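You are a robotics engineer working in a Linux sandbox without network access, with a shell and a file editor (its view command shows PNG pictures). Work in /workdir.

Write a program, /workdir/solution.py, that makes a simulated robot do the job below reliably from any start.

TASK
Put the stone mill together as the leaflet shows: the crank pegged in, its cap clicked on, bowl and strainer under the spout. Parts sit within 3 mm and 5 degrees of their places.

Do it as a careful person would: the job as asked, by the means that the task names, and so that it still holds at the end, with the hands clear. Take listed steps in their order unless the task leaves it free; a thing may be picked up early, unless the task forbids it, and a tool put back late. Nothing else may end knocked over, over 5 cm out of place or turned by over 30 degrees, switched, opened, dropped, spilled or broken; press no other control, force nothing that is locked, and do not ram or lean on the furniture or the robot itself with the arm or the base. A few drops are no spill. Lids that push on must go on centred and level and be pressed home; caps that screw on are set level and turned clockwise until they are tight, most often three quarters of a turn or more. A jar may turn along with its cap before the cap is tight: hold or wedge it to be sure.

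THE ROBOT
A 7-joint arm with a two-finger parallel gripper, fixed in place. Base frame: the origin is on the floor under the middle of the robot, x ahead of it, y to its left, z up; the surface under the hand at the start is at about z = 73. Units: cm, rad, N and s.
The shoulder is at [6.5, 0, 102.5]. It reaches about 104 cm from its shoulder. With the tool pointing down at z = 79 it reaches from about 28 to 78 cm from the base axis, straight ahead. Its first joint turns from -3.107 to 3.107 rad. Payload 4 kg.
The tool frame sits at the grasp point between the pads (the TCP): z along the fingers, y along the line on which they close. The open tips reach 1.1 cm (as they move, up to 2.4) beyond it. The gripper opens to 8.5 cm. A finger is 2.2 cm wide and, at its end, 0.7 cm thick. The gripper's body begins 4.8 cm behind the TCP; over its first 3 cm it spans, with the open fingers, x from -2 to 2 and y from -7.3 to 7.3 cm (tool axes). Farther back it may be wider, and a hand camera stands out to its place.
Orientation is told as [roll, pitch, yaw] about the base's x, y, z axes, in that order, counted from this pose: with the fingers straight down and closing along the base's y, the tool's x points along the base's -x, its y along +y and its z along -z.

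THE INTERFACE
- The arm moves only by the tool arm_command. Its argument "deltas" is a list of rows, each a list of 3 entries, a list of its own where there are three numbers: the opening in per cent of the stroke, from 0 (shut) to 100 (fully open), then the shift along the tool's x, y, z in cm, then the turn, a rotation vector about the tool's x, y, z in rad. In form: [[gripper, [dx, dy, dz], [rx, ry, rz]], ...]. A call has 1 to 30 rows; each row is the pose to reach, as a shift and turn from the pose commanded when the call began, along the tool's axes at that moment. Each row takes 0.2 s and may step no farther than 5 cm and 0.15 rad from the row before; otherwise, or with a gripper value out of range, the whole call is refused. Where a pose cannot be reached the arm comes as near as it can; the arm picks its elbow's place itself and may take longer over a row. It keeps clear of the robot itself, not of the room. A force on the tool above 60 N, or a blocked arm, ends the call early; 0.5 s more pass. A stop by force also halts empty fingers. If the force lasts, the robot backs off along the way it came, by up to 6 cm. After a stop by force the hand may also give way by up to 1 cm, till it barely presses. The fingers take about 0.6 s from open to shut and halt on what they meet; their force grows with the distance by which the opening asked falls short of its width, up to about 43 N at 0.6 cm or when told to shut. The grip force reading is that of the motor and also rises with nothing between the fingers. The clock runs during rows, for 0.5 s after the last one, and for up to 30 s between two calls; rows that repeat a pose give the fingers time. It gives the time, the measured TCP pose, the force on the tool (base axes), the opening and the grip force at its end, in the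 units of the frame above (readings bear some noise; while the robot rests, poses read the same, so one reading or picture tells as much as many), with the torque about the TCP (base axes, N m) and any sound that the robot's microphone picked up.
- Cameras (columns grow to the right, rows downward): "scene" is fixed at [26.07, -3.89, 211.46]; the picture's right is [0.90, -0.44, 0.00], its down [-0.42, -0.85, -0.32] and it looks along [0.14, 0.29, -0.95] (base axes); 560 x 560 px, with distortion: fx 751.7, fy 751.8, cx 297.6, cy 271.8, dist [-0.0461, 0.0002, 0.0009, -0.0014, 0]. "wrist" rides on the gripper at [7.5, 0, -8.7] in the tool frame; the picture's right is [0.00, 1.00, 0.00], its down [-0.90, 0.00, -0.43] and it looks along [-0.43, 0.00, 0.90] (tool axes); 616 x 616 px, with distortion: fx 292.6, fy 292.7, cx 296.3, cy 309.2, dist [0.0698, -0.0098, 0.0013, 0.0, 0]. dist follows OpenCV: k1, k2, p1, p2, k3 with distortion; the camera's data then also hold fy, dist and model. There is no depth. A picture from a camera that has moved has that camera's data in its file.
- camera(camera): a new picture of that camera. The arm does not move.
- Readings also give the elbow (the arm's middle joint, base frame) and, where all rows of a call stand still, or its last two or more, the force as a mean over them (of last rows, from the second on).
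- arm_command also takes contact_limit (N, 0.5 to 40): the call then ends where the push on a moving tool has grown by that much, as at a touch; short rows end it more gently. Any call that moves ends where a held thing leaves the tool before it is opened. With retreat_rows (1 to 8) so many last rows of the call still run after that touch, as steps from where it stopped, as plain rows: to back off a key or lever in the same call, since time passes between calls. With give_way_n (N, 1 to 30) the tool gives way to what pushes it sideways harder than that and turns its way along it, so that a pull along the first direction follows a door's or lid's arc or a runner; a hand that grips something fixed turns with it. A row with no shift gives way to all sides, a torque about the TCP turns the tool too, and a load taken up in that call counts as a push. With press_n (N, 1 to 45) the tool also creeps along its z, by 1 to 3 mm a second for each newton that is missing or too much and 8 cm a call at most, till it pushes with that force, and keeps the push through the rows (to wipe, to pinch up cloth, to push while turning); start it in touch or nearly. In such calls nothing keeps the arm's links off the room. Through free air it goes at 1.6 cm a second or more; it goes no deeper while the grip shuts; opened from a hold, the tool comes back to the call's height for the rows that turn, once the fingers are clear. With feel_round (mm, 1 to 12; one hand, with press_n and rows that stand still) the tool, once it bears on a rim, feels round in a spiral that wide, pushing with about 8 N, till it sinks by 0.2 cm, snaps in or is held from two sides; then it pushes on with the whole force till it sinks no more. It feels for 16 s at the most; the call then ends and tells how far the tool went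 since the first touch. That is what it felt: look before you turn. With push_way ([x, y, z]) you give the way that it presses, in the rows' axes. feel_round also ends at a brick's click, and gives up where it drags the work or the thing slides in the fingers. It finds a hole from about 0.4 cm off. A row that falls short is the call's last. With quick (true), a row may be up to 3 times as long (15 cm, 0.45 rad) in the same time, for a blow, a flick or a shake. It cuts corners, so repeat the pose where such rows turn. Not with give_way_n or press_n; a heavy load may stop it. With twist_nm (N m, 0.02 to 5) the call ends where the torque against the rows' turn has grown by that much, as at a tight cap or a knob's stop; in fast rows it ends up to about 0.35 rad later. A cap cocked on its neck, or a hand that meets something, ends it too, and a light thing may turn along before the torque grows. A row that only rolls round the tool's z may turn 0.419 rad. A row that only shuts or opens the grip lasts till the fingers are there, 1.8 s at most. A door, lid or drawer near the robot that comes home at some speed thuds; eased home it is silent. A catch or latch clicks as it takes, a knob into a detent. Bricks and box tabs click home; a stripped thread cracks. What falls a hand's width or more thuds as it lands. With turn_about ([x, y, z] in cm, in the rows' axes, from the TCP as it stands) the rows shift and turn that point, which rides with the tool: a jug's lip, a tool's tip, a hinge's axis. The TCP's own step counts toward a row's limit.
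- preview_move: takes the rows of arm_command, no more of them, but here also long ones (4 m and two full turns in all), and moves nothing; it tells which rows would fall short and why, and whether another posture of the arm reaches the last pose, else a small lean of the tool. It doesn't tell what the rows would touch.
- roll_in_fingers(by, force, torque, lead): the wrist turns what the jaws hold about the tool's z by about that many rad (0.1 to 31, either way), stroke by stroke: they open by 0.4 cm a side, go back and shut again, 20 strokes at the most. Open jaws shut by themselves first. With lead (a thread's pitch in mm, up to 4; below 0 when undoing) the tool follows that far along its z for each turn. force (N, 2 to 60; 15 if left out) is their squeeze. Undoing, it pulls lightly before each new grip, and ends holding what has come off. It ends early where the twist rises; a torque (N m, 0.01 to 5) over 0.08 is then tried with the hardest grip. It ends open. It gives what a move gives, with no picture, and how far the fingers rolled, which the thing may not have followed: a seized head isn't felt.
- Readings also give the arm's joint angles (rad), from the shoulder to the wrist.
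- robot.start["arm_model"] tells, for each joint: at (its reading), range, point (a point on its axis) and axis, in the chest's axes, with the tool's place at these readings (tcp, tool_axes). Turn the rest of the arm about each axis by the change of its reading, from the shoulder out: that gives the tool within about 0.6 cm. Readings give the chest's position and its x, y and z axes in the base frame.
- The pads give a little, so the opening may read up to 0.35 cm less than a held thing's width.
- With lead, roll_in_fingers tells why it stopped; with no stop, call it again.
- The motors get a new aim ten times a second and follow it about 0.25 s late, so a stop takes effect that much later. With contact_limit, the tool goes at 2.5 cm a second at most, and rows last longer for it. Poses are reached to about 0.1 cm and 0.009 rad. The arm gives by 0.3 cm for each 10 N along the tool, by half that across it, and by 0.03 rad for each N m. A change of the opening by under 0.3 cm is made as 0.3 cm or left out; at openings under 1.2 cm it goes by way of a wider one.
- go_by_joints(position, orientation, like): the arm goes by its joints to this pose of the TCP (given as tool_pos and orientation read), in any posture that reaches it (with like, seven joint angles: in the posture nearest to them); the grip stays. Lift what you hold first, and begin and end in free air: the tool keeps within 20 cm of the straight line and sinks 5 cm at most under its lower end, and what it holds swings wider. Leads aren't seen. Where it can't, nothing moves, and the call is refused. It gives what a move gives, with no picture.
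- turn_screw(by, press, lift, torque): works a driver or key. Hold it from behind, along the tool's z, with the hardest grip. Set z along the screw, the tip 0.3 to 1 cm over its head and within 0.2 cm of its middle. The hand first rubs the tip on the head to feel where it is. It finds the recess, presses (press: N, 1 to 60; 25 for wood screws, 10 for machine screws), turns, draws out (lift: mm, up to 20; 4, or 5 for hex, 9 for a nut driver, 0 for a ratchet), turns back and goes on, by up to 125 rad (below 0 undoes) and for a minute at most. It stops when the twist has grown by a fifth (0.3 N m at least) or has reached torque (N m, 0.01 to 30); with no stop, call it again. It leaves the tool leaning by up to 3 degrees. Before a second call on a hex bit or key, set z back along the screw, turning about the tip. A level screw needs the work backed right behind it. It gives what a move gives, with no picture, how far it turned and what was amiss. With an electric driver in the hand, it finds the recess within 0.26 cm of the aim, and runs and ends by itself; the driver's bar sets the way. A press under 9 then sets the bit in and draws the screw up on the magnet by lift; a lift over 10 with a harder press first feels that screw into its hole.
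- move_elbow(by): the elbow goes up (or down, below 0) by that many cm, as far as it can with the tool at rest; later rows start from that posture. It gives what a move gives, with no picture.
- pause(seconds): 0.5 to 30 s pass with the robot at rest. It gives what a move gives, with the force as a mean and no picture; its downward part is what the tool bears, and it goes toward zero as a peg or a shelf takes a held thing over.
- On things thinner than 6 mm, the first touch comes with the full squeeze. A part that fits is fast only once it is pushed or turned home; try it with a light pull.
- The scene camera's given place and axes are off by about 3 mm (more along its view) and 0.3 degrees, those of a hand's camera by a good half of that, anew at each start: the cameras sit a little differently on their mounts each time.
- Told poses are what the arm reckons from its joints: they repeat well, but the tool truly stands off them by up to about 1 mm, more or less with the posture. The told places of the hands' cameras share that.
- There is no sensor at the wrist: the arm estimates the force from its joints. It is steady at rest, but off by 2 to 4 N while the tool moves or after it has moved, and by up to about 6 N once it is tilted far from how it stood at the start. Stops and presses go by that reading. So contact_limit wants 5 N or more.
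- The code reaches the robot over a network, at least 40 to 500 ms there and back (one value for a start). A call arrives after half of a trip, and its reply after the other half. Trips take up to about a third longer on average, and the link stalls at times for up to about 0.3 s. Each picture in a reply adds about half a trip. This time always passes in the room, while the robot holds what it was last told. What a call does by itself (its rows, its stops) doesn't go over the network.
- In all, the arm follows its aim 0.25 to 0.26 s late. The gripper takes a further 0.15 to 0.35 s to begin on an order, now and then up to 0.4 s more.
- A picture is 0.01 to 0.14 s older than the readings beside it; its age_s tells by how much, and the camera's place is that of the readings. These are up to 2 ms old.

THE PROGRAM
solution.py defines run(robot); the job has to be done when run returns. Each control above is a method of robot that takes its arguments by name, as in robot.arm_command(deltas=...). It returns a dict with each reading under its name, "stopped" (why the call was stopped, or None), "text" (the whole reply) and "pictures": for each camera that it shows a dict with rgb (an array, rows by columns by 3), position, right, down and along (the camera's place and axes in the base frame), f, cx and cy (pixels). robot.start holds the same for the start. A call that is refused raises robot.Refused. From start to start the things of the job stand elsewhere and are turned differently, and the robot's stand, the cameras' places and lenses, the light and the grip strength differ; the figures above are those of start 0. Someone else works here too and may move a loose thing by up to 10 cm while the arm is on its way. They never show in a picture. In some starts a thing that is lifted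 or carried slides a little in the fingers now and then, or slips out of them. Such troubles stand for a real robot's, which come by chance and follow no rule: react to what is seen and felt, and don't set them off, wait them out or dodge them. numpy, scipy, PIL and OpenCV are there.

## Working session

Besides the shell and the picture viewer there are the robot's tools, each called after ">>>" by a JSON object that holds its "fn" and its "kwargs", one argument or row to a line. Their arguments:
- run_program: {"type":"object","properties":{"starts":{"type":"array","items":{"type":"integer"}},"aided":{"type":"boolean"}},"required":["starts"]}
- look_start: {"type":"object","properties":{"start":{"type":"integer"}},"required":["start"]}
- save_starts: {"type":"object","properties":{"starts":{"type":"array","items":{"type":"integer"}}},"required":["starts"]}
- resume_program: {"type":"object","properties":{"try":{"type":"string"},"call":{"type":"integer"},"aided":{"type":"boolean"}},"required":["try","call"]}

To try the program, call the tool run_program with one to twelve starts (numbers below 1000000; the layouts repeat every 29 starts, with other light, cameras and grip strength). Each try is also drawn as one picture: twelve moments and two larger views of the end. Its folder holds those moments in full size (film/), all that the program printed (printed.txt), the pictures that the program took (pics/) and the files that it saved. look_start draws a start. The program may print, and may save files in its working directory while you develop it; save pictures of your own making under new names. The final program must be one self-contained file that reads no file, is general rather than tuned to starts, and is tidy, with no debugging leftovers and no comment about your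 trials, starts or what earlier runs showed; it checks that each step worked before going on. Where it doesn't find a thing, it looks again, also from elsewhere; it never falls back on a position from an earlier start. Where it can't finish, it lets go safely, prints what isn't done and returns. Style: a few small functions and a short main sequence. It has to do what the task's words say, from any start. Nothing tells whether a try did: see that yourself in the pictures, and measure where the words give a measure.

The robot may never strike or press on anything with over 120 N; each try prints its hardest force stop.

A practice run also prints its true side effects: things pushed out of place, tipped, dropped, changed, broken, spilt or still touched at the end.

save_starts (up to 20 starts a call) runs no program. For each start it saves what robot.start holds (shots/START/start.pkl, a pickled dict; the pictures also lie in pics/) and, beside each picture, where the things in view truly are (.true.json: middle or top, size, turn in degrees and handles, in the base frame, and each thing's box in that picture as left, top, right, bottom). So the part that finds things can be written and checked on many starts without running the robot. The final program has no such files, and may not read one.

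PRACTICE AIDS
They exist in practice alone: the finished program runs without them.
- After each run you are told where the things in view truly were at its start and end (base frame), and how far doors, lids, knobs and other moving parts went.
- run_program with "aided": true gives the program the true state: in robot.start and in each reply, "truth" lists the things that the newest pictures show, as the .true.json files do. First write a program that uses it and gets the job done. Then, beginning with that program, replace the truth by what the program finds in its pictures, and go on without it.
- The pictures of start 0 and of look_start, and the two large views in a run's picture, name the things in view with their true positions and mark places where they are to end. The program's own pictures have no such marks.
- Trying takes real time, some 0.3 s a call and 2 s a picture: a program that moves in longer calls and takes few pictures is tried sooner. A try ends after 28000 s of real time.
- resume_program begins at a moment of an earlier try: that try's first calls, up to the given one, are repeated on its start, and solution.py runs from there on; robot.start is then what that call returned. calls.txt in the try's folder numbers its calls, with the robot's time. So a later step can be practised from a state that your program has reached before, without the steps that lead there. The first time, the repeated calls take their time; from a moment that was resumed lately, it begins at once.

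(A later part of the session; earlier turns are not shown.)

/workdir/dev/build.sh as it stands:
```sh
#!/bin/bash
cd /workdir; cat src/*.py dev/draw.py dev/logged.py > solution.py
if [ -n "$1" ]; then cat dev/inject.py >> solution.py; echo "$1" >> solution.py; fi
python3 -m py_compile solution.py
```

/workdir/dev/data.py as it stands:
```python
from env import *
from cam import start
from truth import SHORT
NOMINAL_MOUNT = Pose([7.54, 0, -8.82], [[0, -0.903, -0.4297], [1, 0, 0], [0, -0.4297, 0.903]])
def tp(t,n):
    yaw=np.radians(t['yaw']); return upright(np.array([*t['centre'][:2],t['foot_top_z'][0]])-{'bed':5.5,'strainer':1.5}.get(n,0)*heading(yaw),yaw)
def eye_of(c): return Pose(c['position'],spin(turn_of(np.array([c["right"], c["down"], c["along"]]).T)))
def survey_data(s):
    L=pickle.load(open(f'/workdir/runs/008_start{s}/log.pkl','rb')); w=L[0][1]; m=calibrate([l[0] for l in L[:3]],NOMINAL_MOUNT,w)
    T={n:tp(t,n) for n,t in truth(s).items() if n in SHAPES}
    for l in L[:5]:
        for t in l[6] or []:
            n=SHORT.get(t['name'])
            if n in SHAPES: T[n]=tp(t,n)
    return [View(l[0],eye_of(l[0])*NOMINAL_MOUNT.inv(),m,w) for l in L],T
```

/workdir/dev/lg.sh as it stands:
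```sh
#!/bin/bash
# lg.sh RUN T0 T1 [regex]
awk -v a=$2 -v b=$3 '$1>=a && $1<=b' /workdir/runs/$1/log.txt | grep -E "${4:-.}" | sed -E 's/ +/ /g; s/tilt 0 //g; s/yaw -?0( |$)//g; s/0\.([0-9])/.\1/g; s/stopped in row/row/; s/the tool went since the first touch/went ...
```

>>> {"fn": "resume_program", "kwargs": {
  "try": "029_start53",
  "call": 473,
  "aided": true
}}

```text
start 53: the program ran to its end; ended at 1688 s after 324 calls; force stops 1, the hardest at 69 N; side effects: none; picture: runs/030_start53/film.png
truly, at the start (base frame, cm): mill bed middle [50.3, 41.5, 78.9], turned 55.0 degrees; bronze bush middle [38.2, 25.8, 74.1], turned -1.0 degrees; pivot pin middle [18.2, 44.4, 75.6], turned -45.0 degrees; upper millstone middle [37.4, 63.5, 75.7], turned 66.0 degrees; crank arm middle [21.1, 32.4, 74.0], turned 128.0 degrees; locking peg middle [27.1, 47.6, 75.1], turned 105.0 degrees; crank spindle middle [24.2, 38.5, 77.7], turned -45.0 degrees; crank grip middle [31.7, 24.5, 75.5], turned 88.0 degrees; bean hopper middle [20.3, 60.3, 75.6], turned -125.0 degrees; soy milk bowl middle [78.3, 21.4, 75.1], turned -12.0 degrees; strainer middle [65.1, 10.3, 74.4], turned 92.0 degrees; spindle cap middle [53.7, 22.6, 73.7], turned 83.0 degrees; peg block middle [23.2, 39.5, 74.2], turned -45.0 degrees
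truly, at the end (base frame, cm): mill bed middle [50.3, 41.5, 78.9], turned 55.0 degrees; upper millstone middle [47.2, 36.9, 87.5], turned 56.0 degrees; crank arm middle [43.5, 31.3, 87.9], turned 57.0 degrees; locking peg middle [45.3, 34.0, 89.4], turned -145.0 degrees; crank grip middle [41.9, 28.7, 91.8], turned -175.0 degrees; bean hopper middle [48.8, 39.1, 91.3], turned -154.0 degrees; soy milk bowl middle [55.4, 49.0, 76.6], turned -109.0 degrees; strainer middle [56.3, 50.2, 78.2], turned 55.0 degrees; spindle cap middle [41.8, 28.6, 95.2], turned -104.0 degrees; peg block middle [23.3, 39.3, 74.2], turned -45.0 degrees; red cake box lid flap middle [16.9, 57.1, 73.1], turned to -0.0 degrees (shut 90.0, open 0.0); red cake box right lid wing middle [4.1, 54.8, 73.2], turned to -0.0 degrees (shut 90.0, open 0.0); mill leaflet middle [68.2, 63.2, 86.3], turned -46.0 degrees
truly, parts that move: red cake box lid flap turns from 90 (shut) to 0 (open) degrees: -0 at the start, -0 to -0 on the way, -0 at the end; red cake box right lid wing turns from 90 (shut) to 0 (open) degrees: 0 at the start, 0 to 0 on the way, -0 at the end; red cake box lid turns from 90 (shut) to 0 (open) degrees: 0 at the start, 0 to 0 on the way, -0 at the end; red cake box left lid wing turns from 90 (shut) to 0 (open) degrees: 0 at the start, 0 to 0 on the way, 0 at the end
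1273 hopper: injected drop
1482 bowl: injected drop
1584 strainer: injected drop
1688 The mill is put together.
```

```bash
cd /workdir; python3 dev/verdict.py 030_start53; W=170 dev/lg.sh 030_start53 110 1700 'plan|##|detect|!.*(stop|block|heard)|cpu' | cut -c1-150 | sed -E 's/ q \[.*//'; cat dev/verdict.py; dev/build.sh
```

```text
030_start53 bush [ 0.04 -0.04  0.  ] t0 | pin [-0.08 -0.06  0.  ] t0 | stone [-0.05 -0.1   0.  ] t0 y1 | crank [-0.02 -0.06 -0.15] t1 y1 | peg [ 0.08 -0.05  0.  ] t0 | spindle [-0.05 -0.07  0.1 ] t1 | grip [0.   0.   0.02] t1 | cap [-0.14  0.02  0.05] t1 | hopper [ 0.02 -0.1   0.  ] t0 | bowl [-0.13  0.12 -0.05] t0 | strainer [-0.   -0.05  0.1 ] t0 y-0
 1005 detect cap (3.26 5.09 74.47 yaw .1 tilt 179.4) .88 err [-.04 -0. .04] tilt 180
 1019 plan cap 3.69 lean 52 w 2.18 target (3.27 51.00 74.09 yaw .0 tilt 9.0) shift None
 1073 ! ['row 9: contact'] F [ .3 .6 -.4] z 75.6 w 2.21
 1078 plan cap 5.45 lean 45 w 2.18 target (31.00 51.00 73.04 yaw .0 tilt .0) shift None
 1110 ! ['row 7: contact'] F [ 1.3 -.4 1.4] z 75.5 w 2.16
 1114 plan cap .54 lean 0 w 2.18 target None shift None
 1153 ! ['heard: snap'] F [-.8 -1.6 12.1] z 97.0 w 2.16
 1159 plan stone .37 lean 0 w 1.80 target None shift None
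 1164 plan stone .37 lean 0 w 1.80 target None shift None
 1187 plan stone .37 lean 0 w 1.80 target None shift None
 1188 plan stone .36 lean 0 w 1.80 target None shift None
 1215 plan stone .37 lean 0 w 1.80 target None shift None
 1216 plan stone .37 lean 0 w 1.80 target None shift None
 1243 plan hopper .01 lean 0 w 5.38 target None shift None
 1273 ## hopper: injected drop
 1290 detect hopper (21.70 5.47 77.59 yaw -179.8 tilt 179.4) 1.00 err [-.03 -.03 -.01] tilt 180
 1308 plan hopper 3.19 lean 37 w 5.38 target (28.37 53.63 75.56 yaw -45.0 tilt 88.0) shift None
 1356 ! ['row 9: contact'] F [.8 1.5 1. ] z 76.4 w 5.41
 1361 plan hopper 4.35 lean 35 w 5.38 target (3.00 53.00 73.00 yaw -22.5 tilt .0) shift None
 1399 ! ['row 4: contact'] F [ .8 -.1 .3] z 78.7 w 5.41
 1403 plan hopper .00 lean 0 w 5.38 target None shift None
 1414 plan hopper .01 lean 0 w 5.38 target None shift None
 1448 plan bowl 1.53 lean 9 w .40 target None shift None
 1482 ## bowl: injected drop
 1498 detect bowl (34.60 54.96 72.94 yaw -.0 tilt .1) .96 err [-.1 -.04 -.06] tilt 0
 1511 plan bowl 1.50 lean 9 w .40 target None shift None
 1548 plan strainer 5.05 lean 10 w 1.60 target None shift None
 1584 ## strainer: injected drop
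 1598 detect strainer (63.89 13.74 72.95 yaw -57.6 tilt .0) .94 err [-.01 .08 .03] 
 1612 plan strainer 4.39 lean 20 w 1.60 target None shift None
 1655 detect bed (47.10 36.91 73.06 yaw 55.0 tilt .3) .88 err [-.03 -.06 .03] 
 1688 ## The mill is put together.
 1688 cpu 114.90
from data import *
def verdict(T):
    out=[]
    P={n:tp(t,n) for n,t in T.items() if n in SHAPES}
    for part in PARTS:
        if part.name not in P or part.parent not in P: continue
        par=P[part.parent]
        if part.parent in ROUND: par=upright(par.p,P['bed'].yaw)
        off=(par*part.place).inv()*P[part.name]
        out.append('%s %s t%d'%(part.name,off.p.round(2),T[part.name]['tilt'])+('' if part.name in ROUND else ' y%.0f'%np.degrees(off.yaw)))
    return out
if __name__=='__main__':
  for run in sys.argv[1:]:
    D=pickle.load(open(f'/workdir/runs/{run}/looks.pkl','rb'))
    print(run,' | '.join(verdict(D['looks'][-1]['true'])))
```

```bash
cd /workdir; W=230 dev/lg.sh 030_start53 1155 1245 'steered|took|!' ; W=200 dev/lg.sh 030_start53 1612 1690 | grep -v '^ [0-9]* mill' | cut -c1-200 | head -30
```

```text
 1172 took stone w 1.79 short .02
 1181 steered [0. .01 .01] true [-.05 -.1 ] y1 pin t0 bed s.90 err [.14 .01 .01] | stone s.90 err [.13 .09 .01] | bed s.83 err [ .12 -.02 -.01] | stone s.78 err [ .01 .03 -0. ] | bed s.86 err [ .13 -.03 0. ] | stone s.84 err [.07 
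 1196 took stone w 1.79 short -.14
 1210 steered [0. .09 .01] true [-.1 -.02] y1 pin t0 bed s.91 err [ .11 -.01 0. ] | stone s.84 err [.09 .09 .01] | bed s.82 err [ .12 -.02 -.01] | stone s.76 err [ .08 .03 -.01] | bed s.86 err [ .12 -.02 .01] | stone s.74 err [ .1
 1224 took stone w 1.79 short .07
 1238 steered [0. .08 0. ] true [-.05 -.1 ] y1 pin t0 bed s.87 err [.13 0. .01] | stone s.83 err [.11 .07 .01] | bed s.80 err [ .14 0. -.01] | stone s.80 err [ .1 .03 -0. ] yaw -1 | bed s.84 err [ .13 -.03 0. ] | stone s.83 err [.
 1243 steered [-.05 .1 0. ] true [-.05 -.1 ] y1 pin t0 
 1612 in_place bowl .98 misfit [-.1 .14 .01] err [-.02 -.06 -.06] bed s.91 err [-.03 -.06 0. ] 
 1612 in_place hopper .98 misfit [-.05 .01 .01] err [-.08 .04 -.04] bed s.91 err [-.03 -.06 0. ] | stone s.86 err [ .02 -.03 .01] yaw 1
 1612 in_place peg 1.00 misfit [.05 .04 0. ] err [-.03 -.04 .1 ] bed s.92 err [-.03 -.06 0. ] | stone s.87 err [ .02 -.03 .01] 
 1612 reviewed; to do ['strainer'] set()
 1612 plan strainer 4.39 lean 20 w 1.60 target None shift None q [ .49 .21 -.45 1.96 .19 .56 -.17]
 1628 hover strainer (64.03 13.65 72.99 yaw -57.6 tilt .1) .94 moved .17 err [ .13 -.01 .06] 
 1634 took strainer w 1.60 short -.04
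 1655 detect bed (47.10 36.91 73.06 yaw 55.0 tilt .3) .88 err [-.03 -.06 .03] 
 1662 held strainer s.96 slid [0. 0. 0.] [0. 0. 0.] misfit [4.13 3.87 .02] err [.04 .02 .01] 
 1665 held strainer s.98 slid [-.02 0. .02] [ 0. -.1 -0. ] misfit [2.61 2.51 .01] err [.05 .01 .01] tilt 1 yaw 1
 1672 held strainer s.99 slid [ .01 -.01 -.03] [-0. -.3 0. ] misfit [.1 .03 .01] err [-.05 0. -.01] 
 1672 pushed strainer True left .02 F [ .8 -1. 3.7]
 1677 in_place strainer .96 misfit [.07 .06 0. ] err [-.03 .02 .07] bed s.26 err [-.01 -.03 .04] | bowl s.00 err [-.03 -.06 .04] tilt 0
 1688 in_place strainer .94 misfit [-.02 .04 0. ] err [-.08 -.02 -.02] bed s.92 err [-0. -.04 .03] | bowl s.03 err [-.02 -.08 .02] tilt 0
 1688 in_place hopper 1.00 misfit [-.12 .02 0. ] err [-.04 .05 -.07] bed s.92 err [-0. -.04 .03] | stone s.79 err [ .03 -0. .05] 
 1688 in_place peg 1.00 misfit [-.04 .03 0. ] err [-.01 -.05 .05] bed s.93 err [-0. -.04 .03] | stone s.79 err [ .03 -0. .05] 
 1688 reviewed; to do [] set()
 1688 ## The mill is put together.
 1688 cpu 114.90
```

>>> {"fn": "run_program", "kwargs": {
  "starts": [55,56,57,59,60,61],
  "aided": true
}}

```text
start 55: the program ran to its end; ended at 697 s after 323 calls; force stops 0; side effects: none; picture: runs/031_start55/film.png
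truly, at the start (base frame, cm): mill bed middle [51.5, 36.1, 78.9], turned -135.0 degrees; bronze bush middle [33.9, 46.8, 74.1], turned -75.0 degrees; pivot pin middle [19.4, 41.5, 75.6], turned -47.0 degrees; upper millstone middle [40.3, 64.0, 75.7], turned -37.0 degrees; crank arm middle [38.1, 50.9, 74.0], turned -54.0 degrees; locking peg middle [15.8, 35.7, 75.1], turned -148.0 degrees; crank spindle middle [25.1, 35.3, 77.7], turned -47.0 degrees; crank grip middle [30.6, 40.1, 75.5], turned 35.0 degrees; bean hopper middle [8.2, 41.8, 75.6], turned 60.0 degrees; soy milk bowl middle [66.0, 22.5, 75.1], turned -141.0 degrees; strainer middle [54.5, 10.1, 74.4], turned 56.0 degrees; spindle cap middle [20.3, 30.6, 73.7], turned -69.0 degrees; peg block middle [24.2, 36.3, 74.2], turned -47.0 degrees; red cake box lid flap middle [11.5, 43.2, 73.1], turned to -0.0 degrees (shut 90.0, open 0.0); red cake box left lid wing middle [13.9, 56.0, 73.1], turned to 0.0 degrees (shut 90.0, open 0.0); red cake box lid middle [6.2, 51.2, 73.1], turned to -0.0 degrees (shut 90.0, open 0.0)
truly, at the end (base frame, cm): mill bed middle [51.5, 36.1, 78.9], turned -135.0 degrees; upper millstone middle [55.4, 40.0, 87.5], turned -136.0 degrees; crank arm middle [60.3, 44.7, 87.9], turned -136.0 degrees; locking peg middle [58.0, 42.4, 89.4], turned 176.0 degrees; crank grip middle [62.5, 46.8, 91.8], turned -109.0 degrees; bean hopper middle [53.5, 38.1, 91.3], turned 13.0 degrees; soy milk bowl middle [45.1, 29.4, 76.6], turned -167.0 degrees; strainer middle [44.0, 28.2, 78.2], turned -135.0 degrees; spindle cap middle [62.5, 46.8, 95.2], turned 81.0 degrees; peg block middle [24.2, 36.3, 74.2], turned -47.0 degrees; red cake box lid flap middle [11.5, 43.2, 73.1],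 turned to 0.0 degrees (shut 90.0, open 0.0); red cake box left lid wing middle [13.9, 56.0, 73.2], turned to 0.0 degrees (shut 90.0, open 0.0); red cake box lid middle [6.2, 51.2, 73.2], turned to -0.0 degrees (shut 90.0, open 0.0)
truly, parts that move: red cake box lid flap turns from 90 (shut) to 0 (open) degrees: -0 at the start, -0 to -0 on the way, 0 at the end; red cake box left lid wing turns from 90 (shut) to 0 (open) degrees: 0 at the start, 0 to 0 on the way, 0 at the end; red cake box lid turns from 90 (shut) to 0 (open) degrees: -0 at the start, -0 to -0 on the way, -0 at the end; red cake box right lid wing turns from 90 (shut) to 0 (open) degrees: -0 at the start, -0 to -0 on the way, -0 at the end; red cake box left back ear turns from 90 (shut) to 0 (open) degrees: 0 at the start, 0 to 0 on the way, 0 at the end
696 The mill is put together.

start 56: the program ran to its end; ended at 628 s after 326 calls; force stops 0; side effects: none; picture: runs/031_start56/film.png
truly, at the start (base frame, cm): mill bed middle [55.6, 45.1, 78.9], turned -44.0 degrees; bronze bush middle [37.8, 29.2, 74.1], turned -4.0 degrees; pivot pin middle [31.8, 46.2, 75.6], turned -41.0 degrees; upper millstone middle [36.9, 61.0, 75.7], turned 124.0 degrees; crank arm middle [25.6, 51.4, 74.0], turned 40.0 degrees; locking peg middle [52.1, 21.8, 75.1], turned 177.0 degrees; crank spindle middle [38.1, 40.6, 77.7], turned -41.0 degrees; crank grip middle [19.7, 43.2, 75.5], turned -160.0 degrees; bean hopper middle [25.1, 34.6, 75.3], turned 26.0 degrees; soy milk bowl middle [72.6, 25.2, 75.1], turned 73.0 degrees; strainer middle [62.6, 5.5, 74.4], turned -45.0 degrees; spindle cap middle [46.1, 30.4, 73.7], turned 164.0 degrees; red cake box right lid wing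 middle [7.5, 57.9, 73.1], turned to 0.0 degrees (shut 90.0, open 0.0); red cake box lid flap middle [20.5, 57.7, 73.1], turned to 0.0 degrees (shut 90.0, open 0.0); red cake box lid middle [13.7, 64.5, 73.1], turned to 0.0 degrees (shut 90.0, open 0.0); red cake box right back ear middle [-0.7, 64.6, 73.1], turned to 0.0 degrees (shut 90.0, open 0.0)
truly, at the end (base frame, cm): mill bed middle [55.6, 45.1, 78.9], turned -44.0 degrees; upper millstone middle [51.6, 49.0, 87.5], turned -44.0 degrees; crank arm middle [46.8, 53.7, 87.9], turned -45.0 degrees; locking peg middle [49.1, 51.4, 89.4], turned -161.0 degrees; crank grip middle [44.7, 55.9, 91.8], turned -147.0 degrees; bean hopper middle [53.6, 47.1, 91.3], turned 4.0 degrees; soy milk bowl middle [62.5, 38.6, 76.6], turned 98.0 degrees; strainer middle [63.6, 37.6, 78.2], turned -43.0 degrees; spindle cap middle [44.6, 56.0, 95.2], turned 176.0 degrees; peg block middle [37.1, 41.5, 74.2], turned -41.0 degrees; red cake box lid flap middle [20.5, 57.7, 73.1], turned to 0.0 degrees (shut 90.0, open 0.0); mill leaflet middle [75.7, 53.9, 86.3], turned -45.0 degrees; red cake box lid middle [13.7, 64.5, 73.1], turned to 0.0 degrees (shut 90.0, open 0.0); red cake box left lid wing middle [20.3, 70.7, 73.1], turned to 0.0 degrees (shut 90.0, open 0.0)
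truly, parts that move: red cake box right lid wing turns from 90 (shut) to 0 (open) degrees: 0 at the start, 0 to 0 on the way, 0 at the end; red cake box lid flap turns from 90 (shut) to 0 (open) degrees: 0 at the start, 0 to 0 on the way, 0 at the end; red cake box lid turns from 90 (shut) to 0 (open) degrees: 0 at the start, 0 to 0 on the way, 0 at the end; red cake box right back ear turns from 90 (shut) to 0 (open) degrees: 0 at the start, 0 to 0 on the way, 0 at the end; red cake box left lid wing turns from 90 (shut) to 0 (open) degrees: 0 at the start, 0 to 0 on the way, 0 at the end
628 The mill is put together.

start 57: the program ran to its end; ended at 658 s after 335 calls; force stops 0; side effects: none; picture: runs/031_start57/film.png
truly, at the start (base frame, cm): mill bed middle [53.3, 34.3, 78.9], turned -34.0 degrees; bronze bush middle [31.8, 45.1, 74.1], turned 16.0 degrees; pivot pin middle [20.8, 33.0, 75.6], turned -30.0 degrees; upper millstone middle [43.1, 59.8, 75.7], turned 124.0 degrees; crank arm middle [37.1, 18.9, 74.0], turned -164.0 degrees; locking peg middle [27.6, 49.5, 75.1], turned -45.0 degrees; crank spindle middle [28.0, 28.7, 77.7], turned -30.0 degrees; crank grip middle [46.7, 17.8, 75.5], turned -145.0 degrees; bean hopper middle [16.5, 37.5, 75.3], turned -134.0 degrees; soy milk bowl middle [71.7, 18.4, 75.1], turned 105.0 degrees; strainer middle [60.6, -2.7, 74.4], turned -22.0 degrees; spindle cap middle [52.8, 7.6, 73.7], turned 166.0 degrees
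truly, at the end (base frame, cm): mill bed middle [53.3, 34.3, 78.9], turned -34.0 degrees; upper millstone middle [48.8, 37.4, 87.5], turned -36.0 degrees; crank arm middle [43.4, 41.4, 87.9], turned -37.0 degrees; locking peg middle [45.9, 39.5, 89.4], turned -75.0 degrees; crank grip middle [40.8, 43.3, 91.8], turned -137.0 degrees; bean hopper middle [50.9, 35.8, 91.3], turned -170.0 degrees; soy milk bowl middle [60.8, 29.2, 76.6], turned 108.0 degrees; strainer middle [62.0, 28.3, 78.2], turned -34.0 degrees; spindle cap middle [40.8, 43.3, 95.2], turned -152.0 degrees; peg block middle [26.5, 29.6, 74.2], turned -30.0 degrees; red cake box lid flap middle [20.5, 50.6, 73.1], turned to 0.0 degrees (shut 90.0, open 0.0); red cake box lid middle [13.7, 57.5, 73.1], turned to 0.0 degrees (shut 90.0, open 0.0); red cake box right lid wing middle [7.5, 50.8, 73.1], turned to 0.0 degrees (shut 90.0, open 0.0)
truly, parts that move: red cake box lid flap turns from 90 (shut) to 0 (open) degrees: 0 at the start, 0 to 0 on the way, 0 at the end; red cake box right lid wing turns from 90 (shut) to 0 (open) degrees: 0 at the start, 0 to 0 on the way, 0 at the end; red cake box lid turns from 90 (shut) to 0 (open) degrees: 0 at the start, 0 to 0 on the way, 0 at the end; red cake box left lid wing turns from 90 (shut) to 0 (open) degrees: 0 at the start, 0 to 0 on the way, 0 at the end
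216 crank: it is not where it was
658 The mill is put together.

start 59: the program ran to its end; ended at 643 s after 326 calls; force stops 0; side effects: none; picture: runs/031_start59/film.png
truly, at the start (base frame, cm): mill bed middle [49.0, 47.7, 78.9], turned -52.0 degrees; bronze bush middle [33.2, 38.7, 74.1], turned -51.0 degrees; pivot pin middle [18.2, 51.5, 75.6], turned -45.0 degrees; upper millstone middle [32.5, 69.6, 75.7], turned 122.0 degrees; crank arm middle [33.8, 27.4, 74.0], turned -81.0 degrees; locking peg middle [23.4, 58.0, 75.1], turned 165.0 degrees; crank spindle middle [24.2, 45.5, 77.7], turned -45.0 degrees; crank grip middle [54.3, 23.1, 75.5], turned 59.0 degrees; bean hopper middle [13.8, 53.6, 75.5], turned 120.0 degrees; soy milk bowl middle [68.8, 31.3, 75.1], turned -83.0 degrees; strainer middle [51.8, 11.5, 74.4], turned 132.0 degrees; spindle cap middle [48.3, 21.2, 73.7], turned -135.0 degrees; peg block middle [23.2, 46.5, 74.2], turned -45.0 degrees
truly, at the end (base frame, cm): mill bed middle [49.0, 47.7, 78.9], turned -52.0 degrees; upper millstone middle [45.7, 52.1, 87.5], turned -53.0 degrees; crank arm middle [41.6, 57.4, 87.9], turned -54.0 degrees; locking peg middle [43.6, 54.9, 89.4], turned 153.0 degrees; crank spindle middle [39.9, 59.9, 91.1], turned -37.0 degrees; crank grip middle [39.9, 59.9, 91.8], turned 122.0 degrees; bean hopper middle [47.4, 49.9, 91.3], turned -166.0 degrees; soy milk bowl middle [54.7, 40.4, 76.6], turned -64.0 degrees; strainer middle [55.7, 39.2, 78.2], turned -52.0 degrees; spindle cap middle [39.8, 60.0, 95.2], turned -57.0 degrees; peg block middle [23.4, 46.6, 74.2], turned -45.0 degrees; red cake box lid flap middle [12.0, 56.7, 73.2], turned to -0.0 degrees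 (shut 90.0, open 0.0); red cake box left lid wing middle [13.9, 69.6, 73.2], turned to 0.0 degrees (shut 90.0, open 0.0); red cake box lid middle [6.4, 64.5, 73.2], turned to 0.0 degrees (shut 90.0, open 0.0)
truly, parts that move: red cake box lid flap turns from 90 (shut) to 0 (open) degrees: -0 at the start, -0 to -0 on the way, -0 at the end; red cake box left lid wing turns from 90 (shut) to 0 (open) degrees: 0 at the start, 0 to 0 on the way, 0 at the end; red cake box lid turns from 90 (shut) to 0 (open) degrees: 0 at the start, 0 to 0 on the way, 0 at the end; red cake box right lid wing turns from 90 (shut) to 0 (open) degrees: 0 at the start, 0 to 0 on the way, 0 at the end
258 peg: these have been moved: hopper
643 The mill is put together.

start 60: the program ran to its end; ended at 680 s after 339 calls; force stops 0; side effects: none; picture: runs/031_start60/film.png
truly, at the start (base frame, cm): mill bed middle [68.9, -13.6, 78.9], turned -91.0 degrees; bronze bush middle [53.1, -13.1, 74.1], turned 74.0 degrees; pivot pin middle [44.6, 19.9, 75.6], turned -92.0 degrees; upper millstone middle [73.3, 15.1, 75.7], turned -82.0 degrees; crank arm middle [45.7, -4.4, 74.0], turned 71.0 degrees; locking peg middle [51.3, 2.2, 75.1], turned -27.0 degrees; crank spindle middle [44.3, 11.5, 77.7], turned -92.0 degrees; crank grip middle [55.7, 12.3, 75.5], turned -118.0 degrees; bean hopper middle [45.8, 27.5, 75.6], turned -145.0 degrees; soy milk bowl middle [71.5, -39.6, 75.1], turned -68.0 degrees; strainer middle [48.4, -33.5, 74.4], turned 85.0 degrees; spindle cap middle [59.7, -34.6, 73.7], turned -134.0 degrees; peg block middle [44.3, 12.9, 74.2], turned -92.0 degrees; red cake box lid flap middle [48.3, 26.6, 73.1], turned to -0.0 degrees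 (shut 90.0, open 0.0); red cake box right lid wing middle [39.7, 36.3, 73.1], turned to 0.0 degrees (shut 90.0, open 0.0); red cake box lid middle [48.8, 36.2, 73.1], turned to -0.0 degrees (shut 90.0, open 0.0)
truly, at the end (base frame, cm): mill bed middle [68.9, -13.6, 78.9], turned -91.0 degrees; upper millstone middle [69.0, -8.0, 87.5], turned -91.0 degrees; crank arm middle [69.3, -1.2, 87.9], turned -93.0 degrees; locking peg middle [69.1, -4.4, 89.4], turned -35.0 degrees; crank grip middle [69.4, 1.9, 91.8], turned -63.0 degrees; bean hopper middle [69.0, -10.7, 91.3], turned -85.0 degrees; soy milk bowl middle [68.9, -22.6, 76.6], turned 33.0 degrees; strainer middle [68.8, -24.0, 78.2], turned -91.0 degrees; spindle cap middle [69.4, 2.0, 95.2], turned -105.0 degrees; peg block middle [44.3, 13.0, 74.2], turned -92.0 degrees; mill leaflet middle [94.2, -0.6, 86.3], turned -93.0 degrees; red cake box lid flap middle [48.3, 26.6, 73.1], turned to -0.0 degrees (shut 90.0, open 0.0)
truly, parts that move: red cake box lid flap turns from 90 (shut) to 0 (open) degrees: -0 at the start, -0 to -0 on the way, -0 at the end; red cake box right lid wing turns from 90 (shut) to 0 (open) degrees: 0 at the start, 0 to 0 on the way, 0 at the end; red cake box lid turns from 90 (shut) to 0 (open) degrees: -0 at the start, -0 to -0 on the way, 0 at the end; red cake box left lid wing turns from 90 (shut) to 0 (open) degrees: 0 at the start, 0 to 0 on the way, 0 at the end
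54 bush: it is not where it was
500 hopper: it slipped out of the fingers
680 The mill is put together.

start 61: the program ran to its end; ended at 1009 s after 488 calls; force stops 0; side effects: none; picture: runs/031_start61/film.png
truly, at the start (base frame, cm): mill bed middle [54.8, 44.3, 78.9], turned -45.0 degrees; bronze bush middle [36.5, 45.0, 74.1], turned -17.0 degrees; pivot pin middle [27.1, 44.9, 75.6], turned -43.0 degrees; upper millstone middle [40.0, 63.5, 75.7], turned -125.0 degrees; crank arm middle [60.2, 20.9, 74.0], turned -109.0 degrees; locking peg middle [31.6, 26.1, 75.1], turned -125.0 degrees; crank spindle middle [33.2, 39.2, 77.7], turned -43.0 degrees; crank grip middle [47.4, 16.9, 75.5], turned -42.0 degrees; bean hopper middle [20.7, 49.8, 75.6], turned -80.0 degrees; soy milk bowl middle [78.1, 16.9, 75.1], turned 31.0 degrees; strainer middle [66.6, 3.8, 74.4], turned 159.0 degrees; spindle cap middle [29.1, 32.0, 73.7], turned 118.0 degrees; peg block middle [32.2, 40.1, 74.2], turned -43.0 degrees; red cake box lid flap middle [23.9, 54.4, 73.1], turned to -0.0 degrees (shut 90.0, open 0.0); red cake box right lid wing middle [11.1, 52.3, 73.1], turned to 0.0 degrees (shut 90.0, open 0.0); red cake box lid middle [16.1, 59.9, 73.1], turned to -0.0 degrees (shut 90.0, open 0.0)
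truly, at the end (base frame, cm): mill bed middle [54.8, 44.3, 78.9], turned -45.0 degrees; upper millstone middle [50.8, 48.2, 87.5], turned -45.0 degrees; crank arm middle [46.1, 53.0, 87.9], turned -47.0 degrees; locking peg middle [48.3, 50.7, 89.4], turned -122.0 degrees; crank grip middle [44.0, 55.4, 91.8], turned 22.0 degrees; bean hopper middle [52.7, 46.3, 91.3], turned -106.0 degrees; soy milk bowl middle [61.2, 38.0, 76.6], turned 99.0 degrees; strainer middle [62.2, 37.0, 78.2], turned -45.0 degrees; spindle cap middle [44.0, 55.4, 95.2], turned 94.0 degrees; peg block middle [32.2, 40.1, 74.2], turned -43.0 degrees; red cake box lid flap middle [23.9, 54.4, 73.2], turned to -0.0 degrees (shut 90.0, open 0.0); red cake box lid middle [16.1, 59.9, 73.2], turned to 0.0 degrees (shut 90.0, open 0.0); red cake box right lid wing middle [11.1, 52.3, 73.2], turned to 0.0 degrees (shut 90.0, open 0.0); red cake box left lid wing middle [21.5, 67.2, 73.2], turned to -0.0 degrees (shut 90.0, open 0.0)
truly, parts that move: red cake box lid flap turns from 90 (shut) to 0 (open) degrees: -0 at the start, -0 to -0 on the way, -0 at the end; red cake box right lid wing turns from 90 (shut) to 0 (open) degrees: 0 at the start, 0 to 0 on the way, 0 at the end; red cake box lid turns from 90 (shut) to 0 (open) degrees: -0 at the start, -0 to -0 on the way, 0 at the end; red cake box left lid wing turns from 90 (shut) to 0 (open) degrees: 0 at the start, 0 to 0 on the way, -0 at the end
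133 stone: it is not where it was
183 stone: the fingers met something
236 stone: the fingers met something
534 cap: it slipped out of the fingers
673 cap: it does not go in
1008 The mill is put together.
```

```bash
cd /workdir; python3 dev/verdict.py 031_start{55,56,57,59,60,61} | sed -E 's/ +/ /g; s/0\.([0-9])/.\1/g'; W=210 dev/lg.sh 031_start61 120 300 | grep -v ' mill ' | sed -E 's/ q \[.*//' | cut -c1-170 | head -50
```

```text
031_start55 bush [.06 .07 0. ] t0 | pin [-.07 -.07 0. ] t0 | stone [-.02 0. 0. ] t0 y-1 | crank [-.09 .02 -.15] t1 y-0 | peg [.01 .08 0. ] t0 | spindle [-.04 .02 .1 ] t1 | grip [0. 0. .02] t1 | cap [0. 0. .05] t1 | hopper [-.01 .05 0. ] t0 | bowl [ .06 .21 -.05] t0 | strainer [.13 .07 .1 ] t0 y-0
031_start56 bush [.05 .02 0. ] t0 | pin [-.07 .07 0. ] t0 | stone [-.09 .03 0. ] t0 y-0 | crank [-.02 .05 -.15] t1 y-1 | peg [ .08 -.01 0. ] t0 | spindle [-.04 .07 .1 ] t1 | grip [0. 0. .02] t1 | cap [-.14 0. .05] t1 | hopper [.06 .02 0. ] t0 | bowl [ .28 .12 -.05] t0 | strainer [-.01 .02 .1 ] t0 y1
031_start57 bush [.04 .05 0. ] t0 | pin [0. 0. 0.] t0 | stone [.04 .05 0. ] t0 y-2 | crank [-.02 .06 -.15] t1 y-1 | peg [-.03 -.01 0. ] t0 | spindle [-.08 -.07 .1 ] t1 | grip [-.14 .03 .02] t1 | cap [-.14 .03 .05] t1 | hopper [-.06 -.06 0. ] t0 | bowl [-.13 -.03 -.05] t0 | strainer [-0. -.08 .1 ] t0 y0
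031_start59 bush [0. .11 0. ] t0 | pin [-.06 -.08 0. ] t0 | stone [0. .11 0. ] t0 y-1 | crank [-.01 -.08 -.15] t1 y-1 | peg [.05 .01 0. ] t0 | spindle [-.02 .09 .1 ] t1 | grip [0. 0. .02] t1 | cap [-.14 -.02 .05] t1 | hopper [.08 .03 0. ] t0 | bowl [ .06 -0. -.05] t0 | strainer [.06 .05 .1 ] t0 y-0
031_start60 bush [-0. 0. 0.] t0 | pin [0. 0. 0.] t1 | stone [-.1 0. 0. ] t0 y0 | crank [-.11 .18 -.15] t1 y-2 | peg [-.05 .04 0. ] t0 | spindle [-.1 -.06 .1 ] t1 | grip [0. 0. .02] t1 | cap [-.1 -0. .05] t1 | hopper [-0. .05 0. ] t0 | bowl [-.2 .16 -.05] t0 | strainer [-.1 -.08 .1 ] t0 y0
031_start61 bush [ .06 -.07 0. ] t0 | pin [-.07 .07 0. ] t0 | stone [-.09 -.07 0. ] t0 y0 | crank [-.02 .07 -.15] t1 y-2 | peg [.01 0. 0. ] t0 | spindle [-.11 .03 .1 ] t1 | grip [-.07 .07 .02] t1 | cap [-.07 .07 .05] t1 | hopper [-.01 0. 0. ] t0 | bowl [-.22 .07 -.05] t0 | strainer [-.09 0. .1 ] t0 y0
 124 in_place pin .77 misfit [-.21 .14 0. ] err [-.11 .04 -.23] bed s.86 err [-.07 .07 -.01] | bush s.98 err [ .02 .07 -.02] tilt 0
 124 plan stone 3.24 lean 15 w 3.40 target None shift [-4.96 -9.25 -0. ]
 133 hover stone (4.19 63.76 73.01 yaw -124.1 tilt .1) .00 moved .15 err [3.89 7.56 .01] yaw -1
 133 ## stone: it is not where it was
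 148 detect stone (36.34 56.40 72.90 yaw -123.2 tilt .2) .87 err [ .04 .19 -.1 ] 
 148 in_place stone .08 misfit [-.32 .02 1.38] err [14.5 -7.95 11.49] yaw -1 bed s.83 err [-.09 .09 .01] 
 165 in_place pin .71 misfit [-.02 .06 .01] err [ .14 .15 -0. ] bed s.92 err [-.01 .13 .02] | bush s.89 err [.1 .13 .02] tilt 0
 165 reviewed; to do ['stone', 'crank', 'peg'] set()
 165 plan stone 2.76 lean 0 w 7.20 target None shift None
 178 hover stone (36.32 56.39 72.98 yaw -123.7 tilt .1) .90 moved .12 err [ .02 .19 -.02] yaw -1
 182 ! ['row 8: contact'] F [-1.2 -3. 1.7] z 79.4 w 8.51
 183 ## stone: the fingers met something
 199 detect stone (36.37 56.42 72.92 yaw -123.1 tilt .3) .92 err [ .06 .21 -.08] 
 199 in_place stone .11 misfit [.1 .14 1.37] err [14.39 -7.93 11.9 ] bed s.73 err [-.06 .09 .01] 
 217 in_place pin .78 misfit [-.04 .09 .01] err [ .14 .16 -.04] bed s.90 err [-.01 .12 .01] | bush s.93 err [.08 .12 .01] tilt 0
 217 reviewed; to do ['stone', 'crank', 'peg'] set()
 217 plan stone 2.66 lean 0 w 7.20 target None shift None
 230 hover stone (36.29 56.39 72.98 yaw -123.8 tilt .2) .90 moved .16 err [-.02 .19 -.02] yaw -1
 235 ! ['row 9: contact'] F [-1.4 -1. .1] z 79.4 w 8.47
 236 ## stone: the fingers met something
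 252 detect stone (36.36 56.43 72.91 yaw -123.1 tilt .1) .91 err [ .06 .22 -.09] 
 252 in_place stone .08 misfit [.38 .08 1.36] err [14.48 -7.97 12.16] bed s.73 err [-.04 .11 -.02] 
 270 in_place pin .77 misfit [-.09 .11 0. ] err [ .09 .23 -.1 ] bed s.89 err [-.02 .13 -.01] | bush s.90 err [ .08 .13 -.02] tilt 0
 270 reviewed; to do ['stone', 'crank', 'peg'] set()
 270 plan stone 2.69 lean 0 w 7.20 target None shift None
 282 hover stone (36.30 56.37 72.97 yaw -123.8 tilt .2) .91 moved .17 err [-.01 .16 -.03] yaw -1
 289 took stone w 7.18 short .30
 300 held stone s.88 slid [-.05 0. -.03] [ .6 -0. -0. ] misfit [5.05 .14 .01] err [-.08 .04 .01] tilt 1 yaw -1
```

```bash
cd /workdir; W=210 dev/lg.sh 031_start61 520 800 | grep -v ' mill ' | sed -E 's/ q \[.*//' | cut -c1-150 | head -70
```

```text
 524 hover cap (29.11 31.99 72.97 yaw 59.3 tilt 1.1) .96 moved .19 err [.01 .01 0. ] tilt 0
 532 took cap w 2.18 short -.00
 534 ! ['row 6: the held thing left the tool'] F [-1.1 -2.4 -1.2] z 78.2 w .00
 534 ## cap: it slipped out of the fingers
 548 detect cap (28.81 31.56 73.05 yaw -.1 tilt .1) .62 err [ .01 .16 -.32] tilt 90
 548 in_place cap .00 misfit [0. 0. 0.] err [15.35 23.91 2.94] tilt 90 bed s.64 err [ .09 .15 -.04] | stone s.67 err [ .11 .13 -.04] | crank s.00 err 
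 563 in_place grip .98 misfit [.03 .08 0. ] err [.01 .09 .01] tilt 1 bed s.88 err [-.03 .12 0. ] | stone s.83 err [ .04 .14 -0. ] | crank s.95 err [.0
 563 in_place peg 1.00 misfit [.01 .02 0. ] err [0. .15 .05] bed s.89 err [-.03 .12 0. ] | stone s.84 err [ .03 .15 -0. ] 
 563 reviewed; to do ['cap', 'hopper', 'bowl'] set()
 563 plan cap 1.01 lean 10 w 2.18 target None shift None
 575 hover cap (28.72 31.39 73.06 yaw 54.2 tilt .4) .47 moved .19 err [-.08 -0. -.31] tilt 90
 584 took cap w 2.18 short -.02
 590 held cap s.44 slid [-.21 -.01 -.15] [-0. -.8 -0. ] misfit [5.02 .27 0. ] err [-.16 -.01 -.35] tilt 89
 594 held cap s.53 slid [-.01 -0. -.02] [-0. .1 -0. ] misfit [1.28 .09 0. ] err [-.2 -.01 -.28] tilt 89
 600 ! ['row 10: contact'] F [-1.2 -.7 2.4] z 97.8 w 2.18
 600 held cap s.54 slid [-.02 0. -.02] [-0. -0. -0.] misfit [.88 .13 .01] err [-.2 -.02 -.31] tilt 89
 600 pushed cap False left .87 F [-1.2 -.7 2.4]
 603 held cap s.50 slid [ .03 -.01 .01] [0. .2 0. ] misfit [2.12 .04 0. ] err [-.16 -.02 -.26] tilt 89
 606 held cap s.64 slid [-0. 0. 0.] [-0. .1 -0. ] misfit [1.34 .04 0. ] err [-.16 -.03 -.26] tilt 89
 612 ! ['row 9: contact'] F [-1.7 -1.3 3.4] z 97.8 w 2.18
 612 held cap s.60 slid [ .02 .01 -.02] [-0. .2 -0. ] misfit [.89 .13 .01] err [-.12 0. -.31] tilt 89
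 612 pushed cap False left .87 F [-1.7 -1.3 3.4]
 615 held cap s.55 slid [-.01 0. -0. ] [ 0. -.1 0. ] misfit [2.14 .11 0. ] err [-.17 -.01 -.25] tilt 90
 617 held cap s.59 slid [ 0. -0. -.01] [0. .1 0. ] misfit [1.31 .05 0. ] err [-.2 -.07 -.29] tilt 90
 624 ! ['row 9: contact'] F [-.4 -2.4 2.5] z 97.8 w 2.18
 624 held cap s.55 slid [ .01 -0. -0. ] [-0. .1 0. ] misfit [.92 .37 .01] err [-.19 -.01 -.28] tilt 89
 624 pushed cap False left .92 F [-.4 -2.4 2.5]
 626 held cap s.55 slid [0. 0. 0.] [-0. .1 -0. ] misfit [2.06 .1 .01] err [-.17 -.05 -.23] tilt 90
 629 held cap s.55 slid [ .01 0. -0. ] [-0. .1 -0. ] misfit [1.36 .09 0. ] err [-.23 -0. -.24] tilt 90
 635 ! ['row 9: contact'] F [-.3 -2.2 3.5] z 97.8 w 2.18
 635 held cap s.55 slid [-.01 -0. 0. ] [-0. -0. -0.] misfit [.93 .12 .01] err [-.22 -.04 -.27] tilt 89
 635 pushed cap False left .93 F [-.3 -2.2 3.5]
 638 held cap s.45 slid [-.03 0. .01] [ 0. -.1 0. ] misfit [2.06 .19 .02] err [-.23 -.07 -.24] tilt 91
 640 held cap s.67 slid [ .03 0. -.01] [-0. .2 -0. ] misfit [1.35 .05 .01] err [-.13 -.06 -.23] tilt 90
 647 ! ['row 9: contact'] F [-1.5 -4.1 1.3] z 97.8 w 2.18
 647 held cap s.59 slid [-.01 0. -.01] [-0. .1 -0. ] misfit [.9 .26 0. ] err [-.15 -.08 -.3 ] tilt 90
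 647 pushed cap False left .89 F [-1.5 -4.1 1.3]
 649 held cap s.56 slid [.01 .01 .02] [-0. .1 -0. ] misfit [2.1 .06 .01] err [-.13 -.06 -.29] tilt 90
 652 held cap s.50 slid [ .01 -0. -.01] [0. .1 0. ] misfit [1.33 .03 0. ] err [-.19 -.02 -.28] tilt 90
 659 ! ['row 9: contact'] F [-1. -1.9 1.4] z 97.7 w 2.18
 659 held cap s.53 slid [ 0. -.01 -.01] [0. .1 0. ] misfit [.89 .2 .01] err [-.18 -.06 -.3 ] tilt 90
 659 pushed cap False left .88 F [-1. -1.9 1.4]
 661 held cap s.47 slid [-.02 0. .01] [-0. -.2 -0. ] misfit [2.08 .34 0. ] err [-.18 -.1 -.31] tilt 91
 664 held cap s.54 slid [ .01 0. -.01] [ 0. .1 -0. ] misfit [1.35 .06 0. ] err [-.15 -.1 -.24] tilt 91
 671 ! ['row 9: contact'] F [ .2 -2.3 2.8] z 97.7 w 2.15
 671 held cap s.63 slid [ 0. 0. -.01] [ 0. .1 -0. ] misfit [.91 .35 0. ] err [-.13 -.12 -.2 ] tilt 91
 671 pushed cap False left .90 F [ .2 -2.3 2.8]
 673 ## cap: it does not go in
 680 held cap s.37 slid [-.28 .01 .17] [ -0. -17.7 -0. ] misfit [-2.11 4.04 .31] err [-.32 -.05 -.49] tilt 91
 685 ! ['row 10: contact'] F [-.9 -.9 1.8] z 75.7 w 2.15
 700 detect cap (57.84 17.07 73.04 yaw .0 tilt .1) .59 err [ .04 .17 -.33] tilt 90
 700 in_place cap .00 misfit [0. 0. 0.] err [-13.6 38.47 2.9 ] tilt 90 bed s.58 err [ .13 .15 -.06] | stone s.72 err [ .13 .19 -.07] | crank s.00 err 
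 727 detect cap (57.25 16.99 74.09 yaw 8.5 tilt 89.7) .62 err [ .18 .16 -.01] tilt 90
 727 in_place cap .08 misfit [-.24 .23 0. ] err [-13.68 38.13 2.72] tilt 90 bed s.59 err [ .06 .1 -.02] | stone s.73 err [ .06 .12 -.02] yaw 1 | crank
 751 in_place grip .98 misfit [.03 .06 0. ] err [ .06 .09 -0. ] tilt 1 bed s.87 err [-.03 .12 -0. ] | stone s.83 err [ .05 .14 -.01] | crank s.97 err 
 751 in_place peg 1.00 misfit [.01 .02 0. ] err [.01 .15 .04] bed s.87 err [-.03 .12 -0. ] | stone s.83 err [ .05 .14 -.01] 
 751 reviewed; to do ['cap', 'hopper', 'bowl'] set()
 751 plan cap 5.01 lean 33 w 2.18 target (57.00 17.00 73.04 yaw -45.0 tilt .0) shift None
 766 hover cap (56.94 16.83 74.06 yaw 105.7 tilt 89.5) .61 moved .40 err [-.17 .15 -.04] tilt 90
 774 took cap w 2.18 short .20
 786 ! ['out of reach, approached as far as the arm can: row 1'] F [ .4 -.6 2.3] z 77.0 w 2.18
 786 elbow [ 1.39 1.28 .85 1.71 .4 .58 -2.12] [ .99 1.09 .18 1.7 1.18 .98 -2.69] [ .01 -.1 .07]
 786 held cap s.97 slid [-.1 -.08 .05] [.2 .2 .1] misfit [-2.23 39.97 .02] err [ .14 .05 -.03] tilt 2
 789 ! ['row 7: contact'] F [-.3 .2 4.5] z 75.2 w 2.18
 794 plan cap 1.00 lean 10 w 2.18 target None shift None
```

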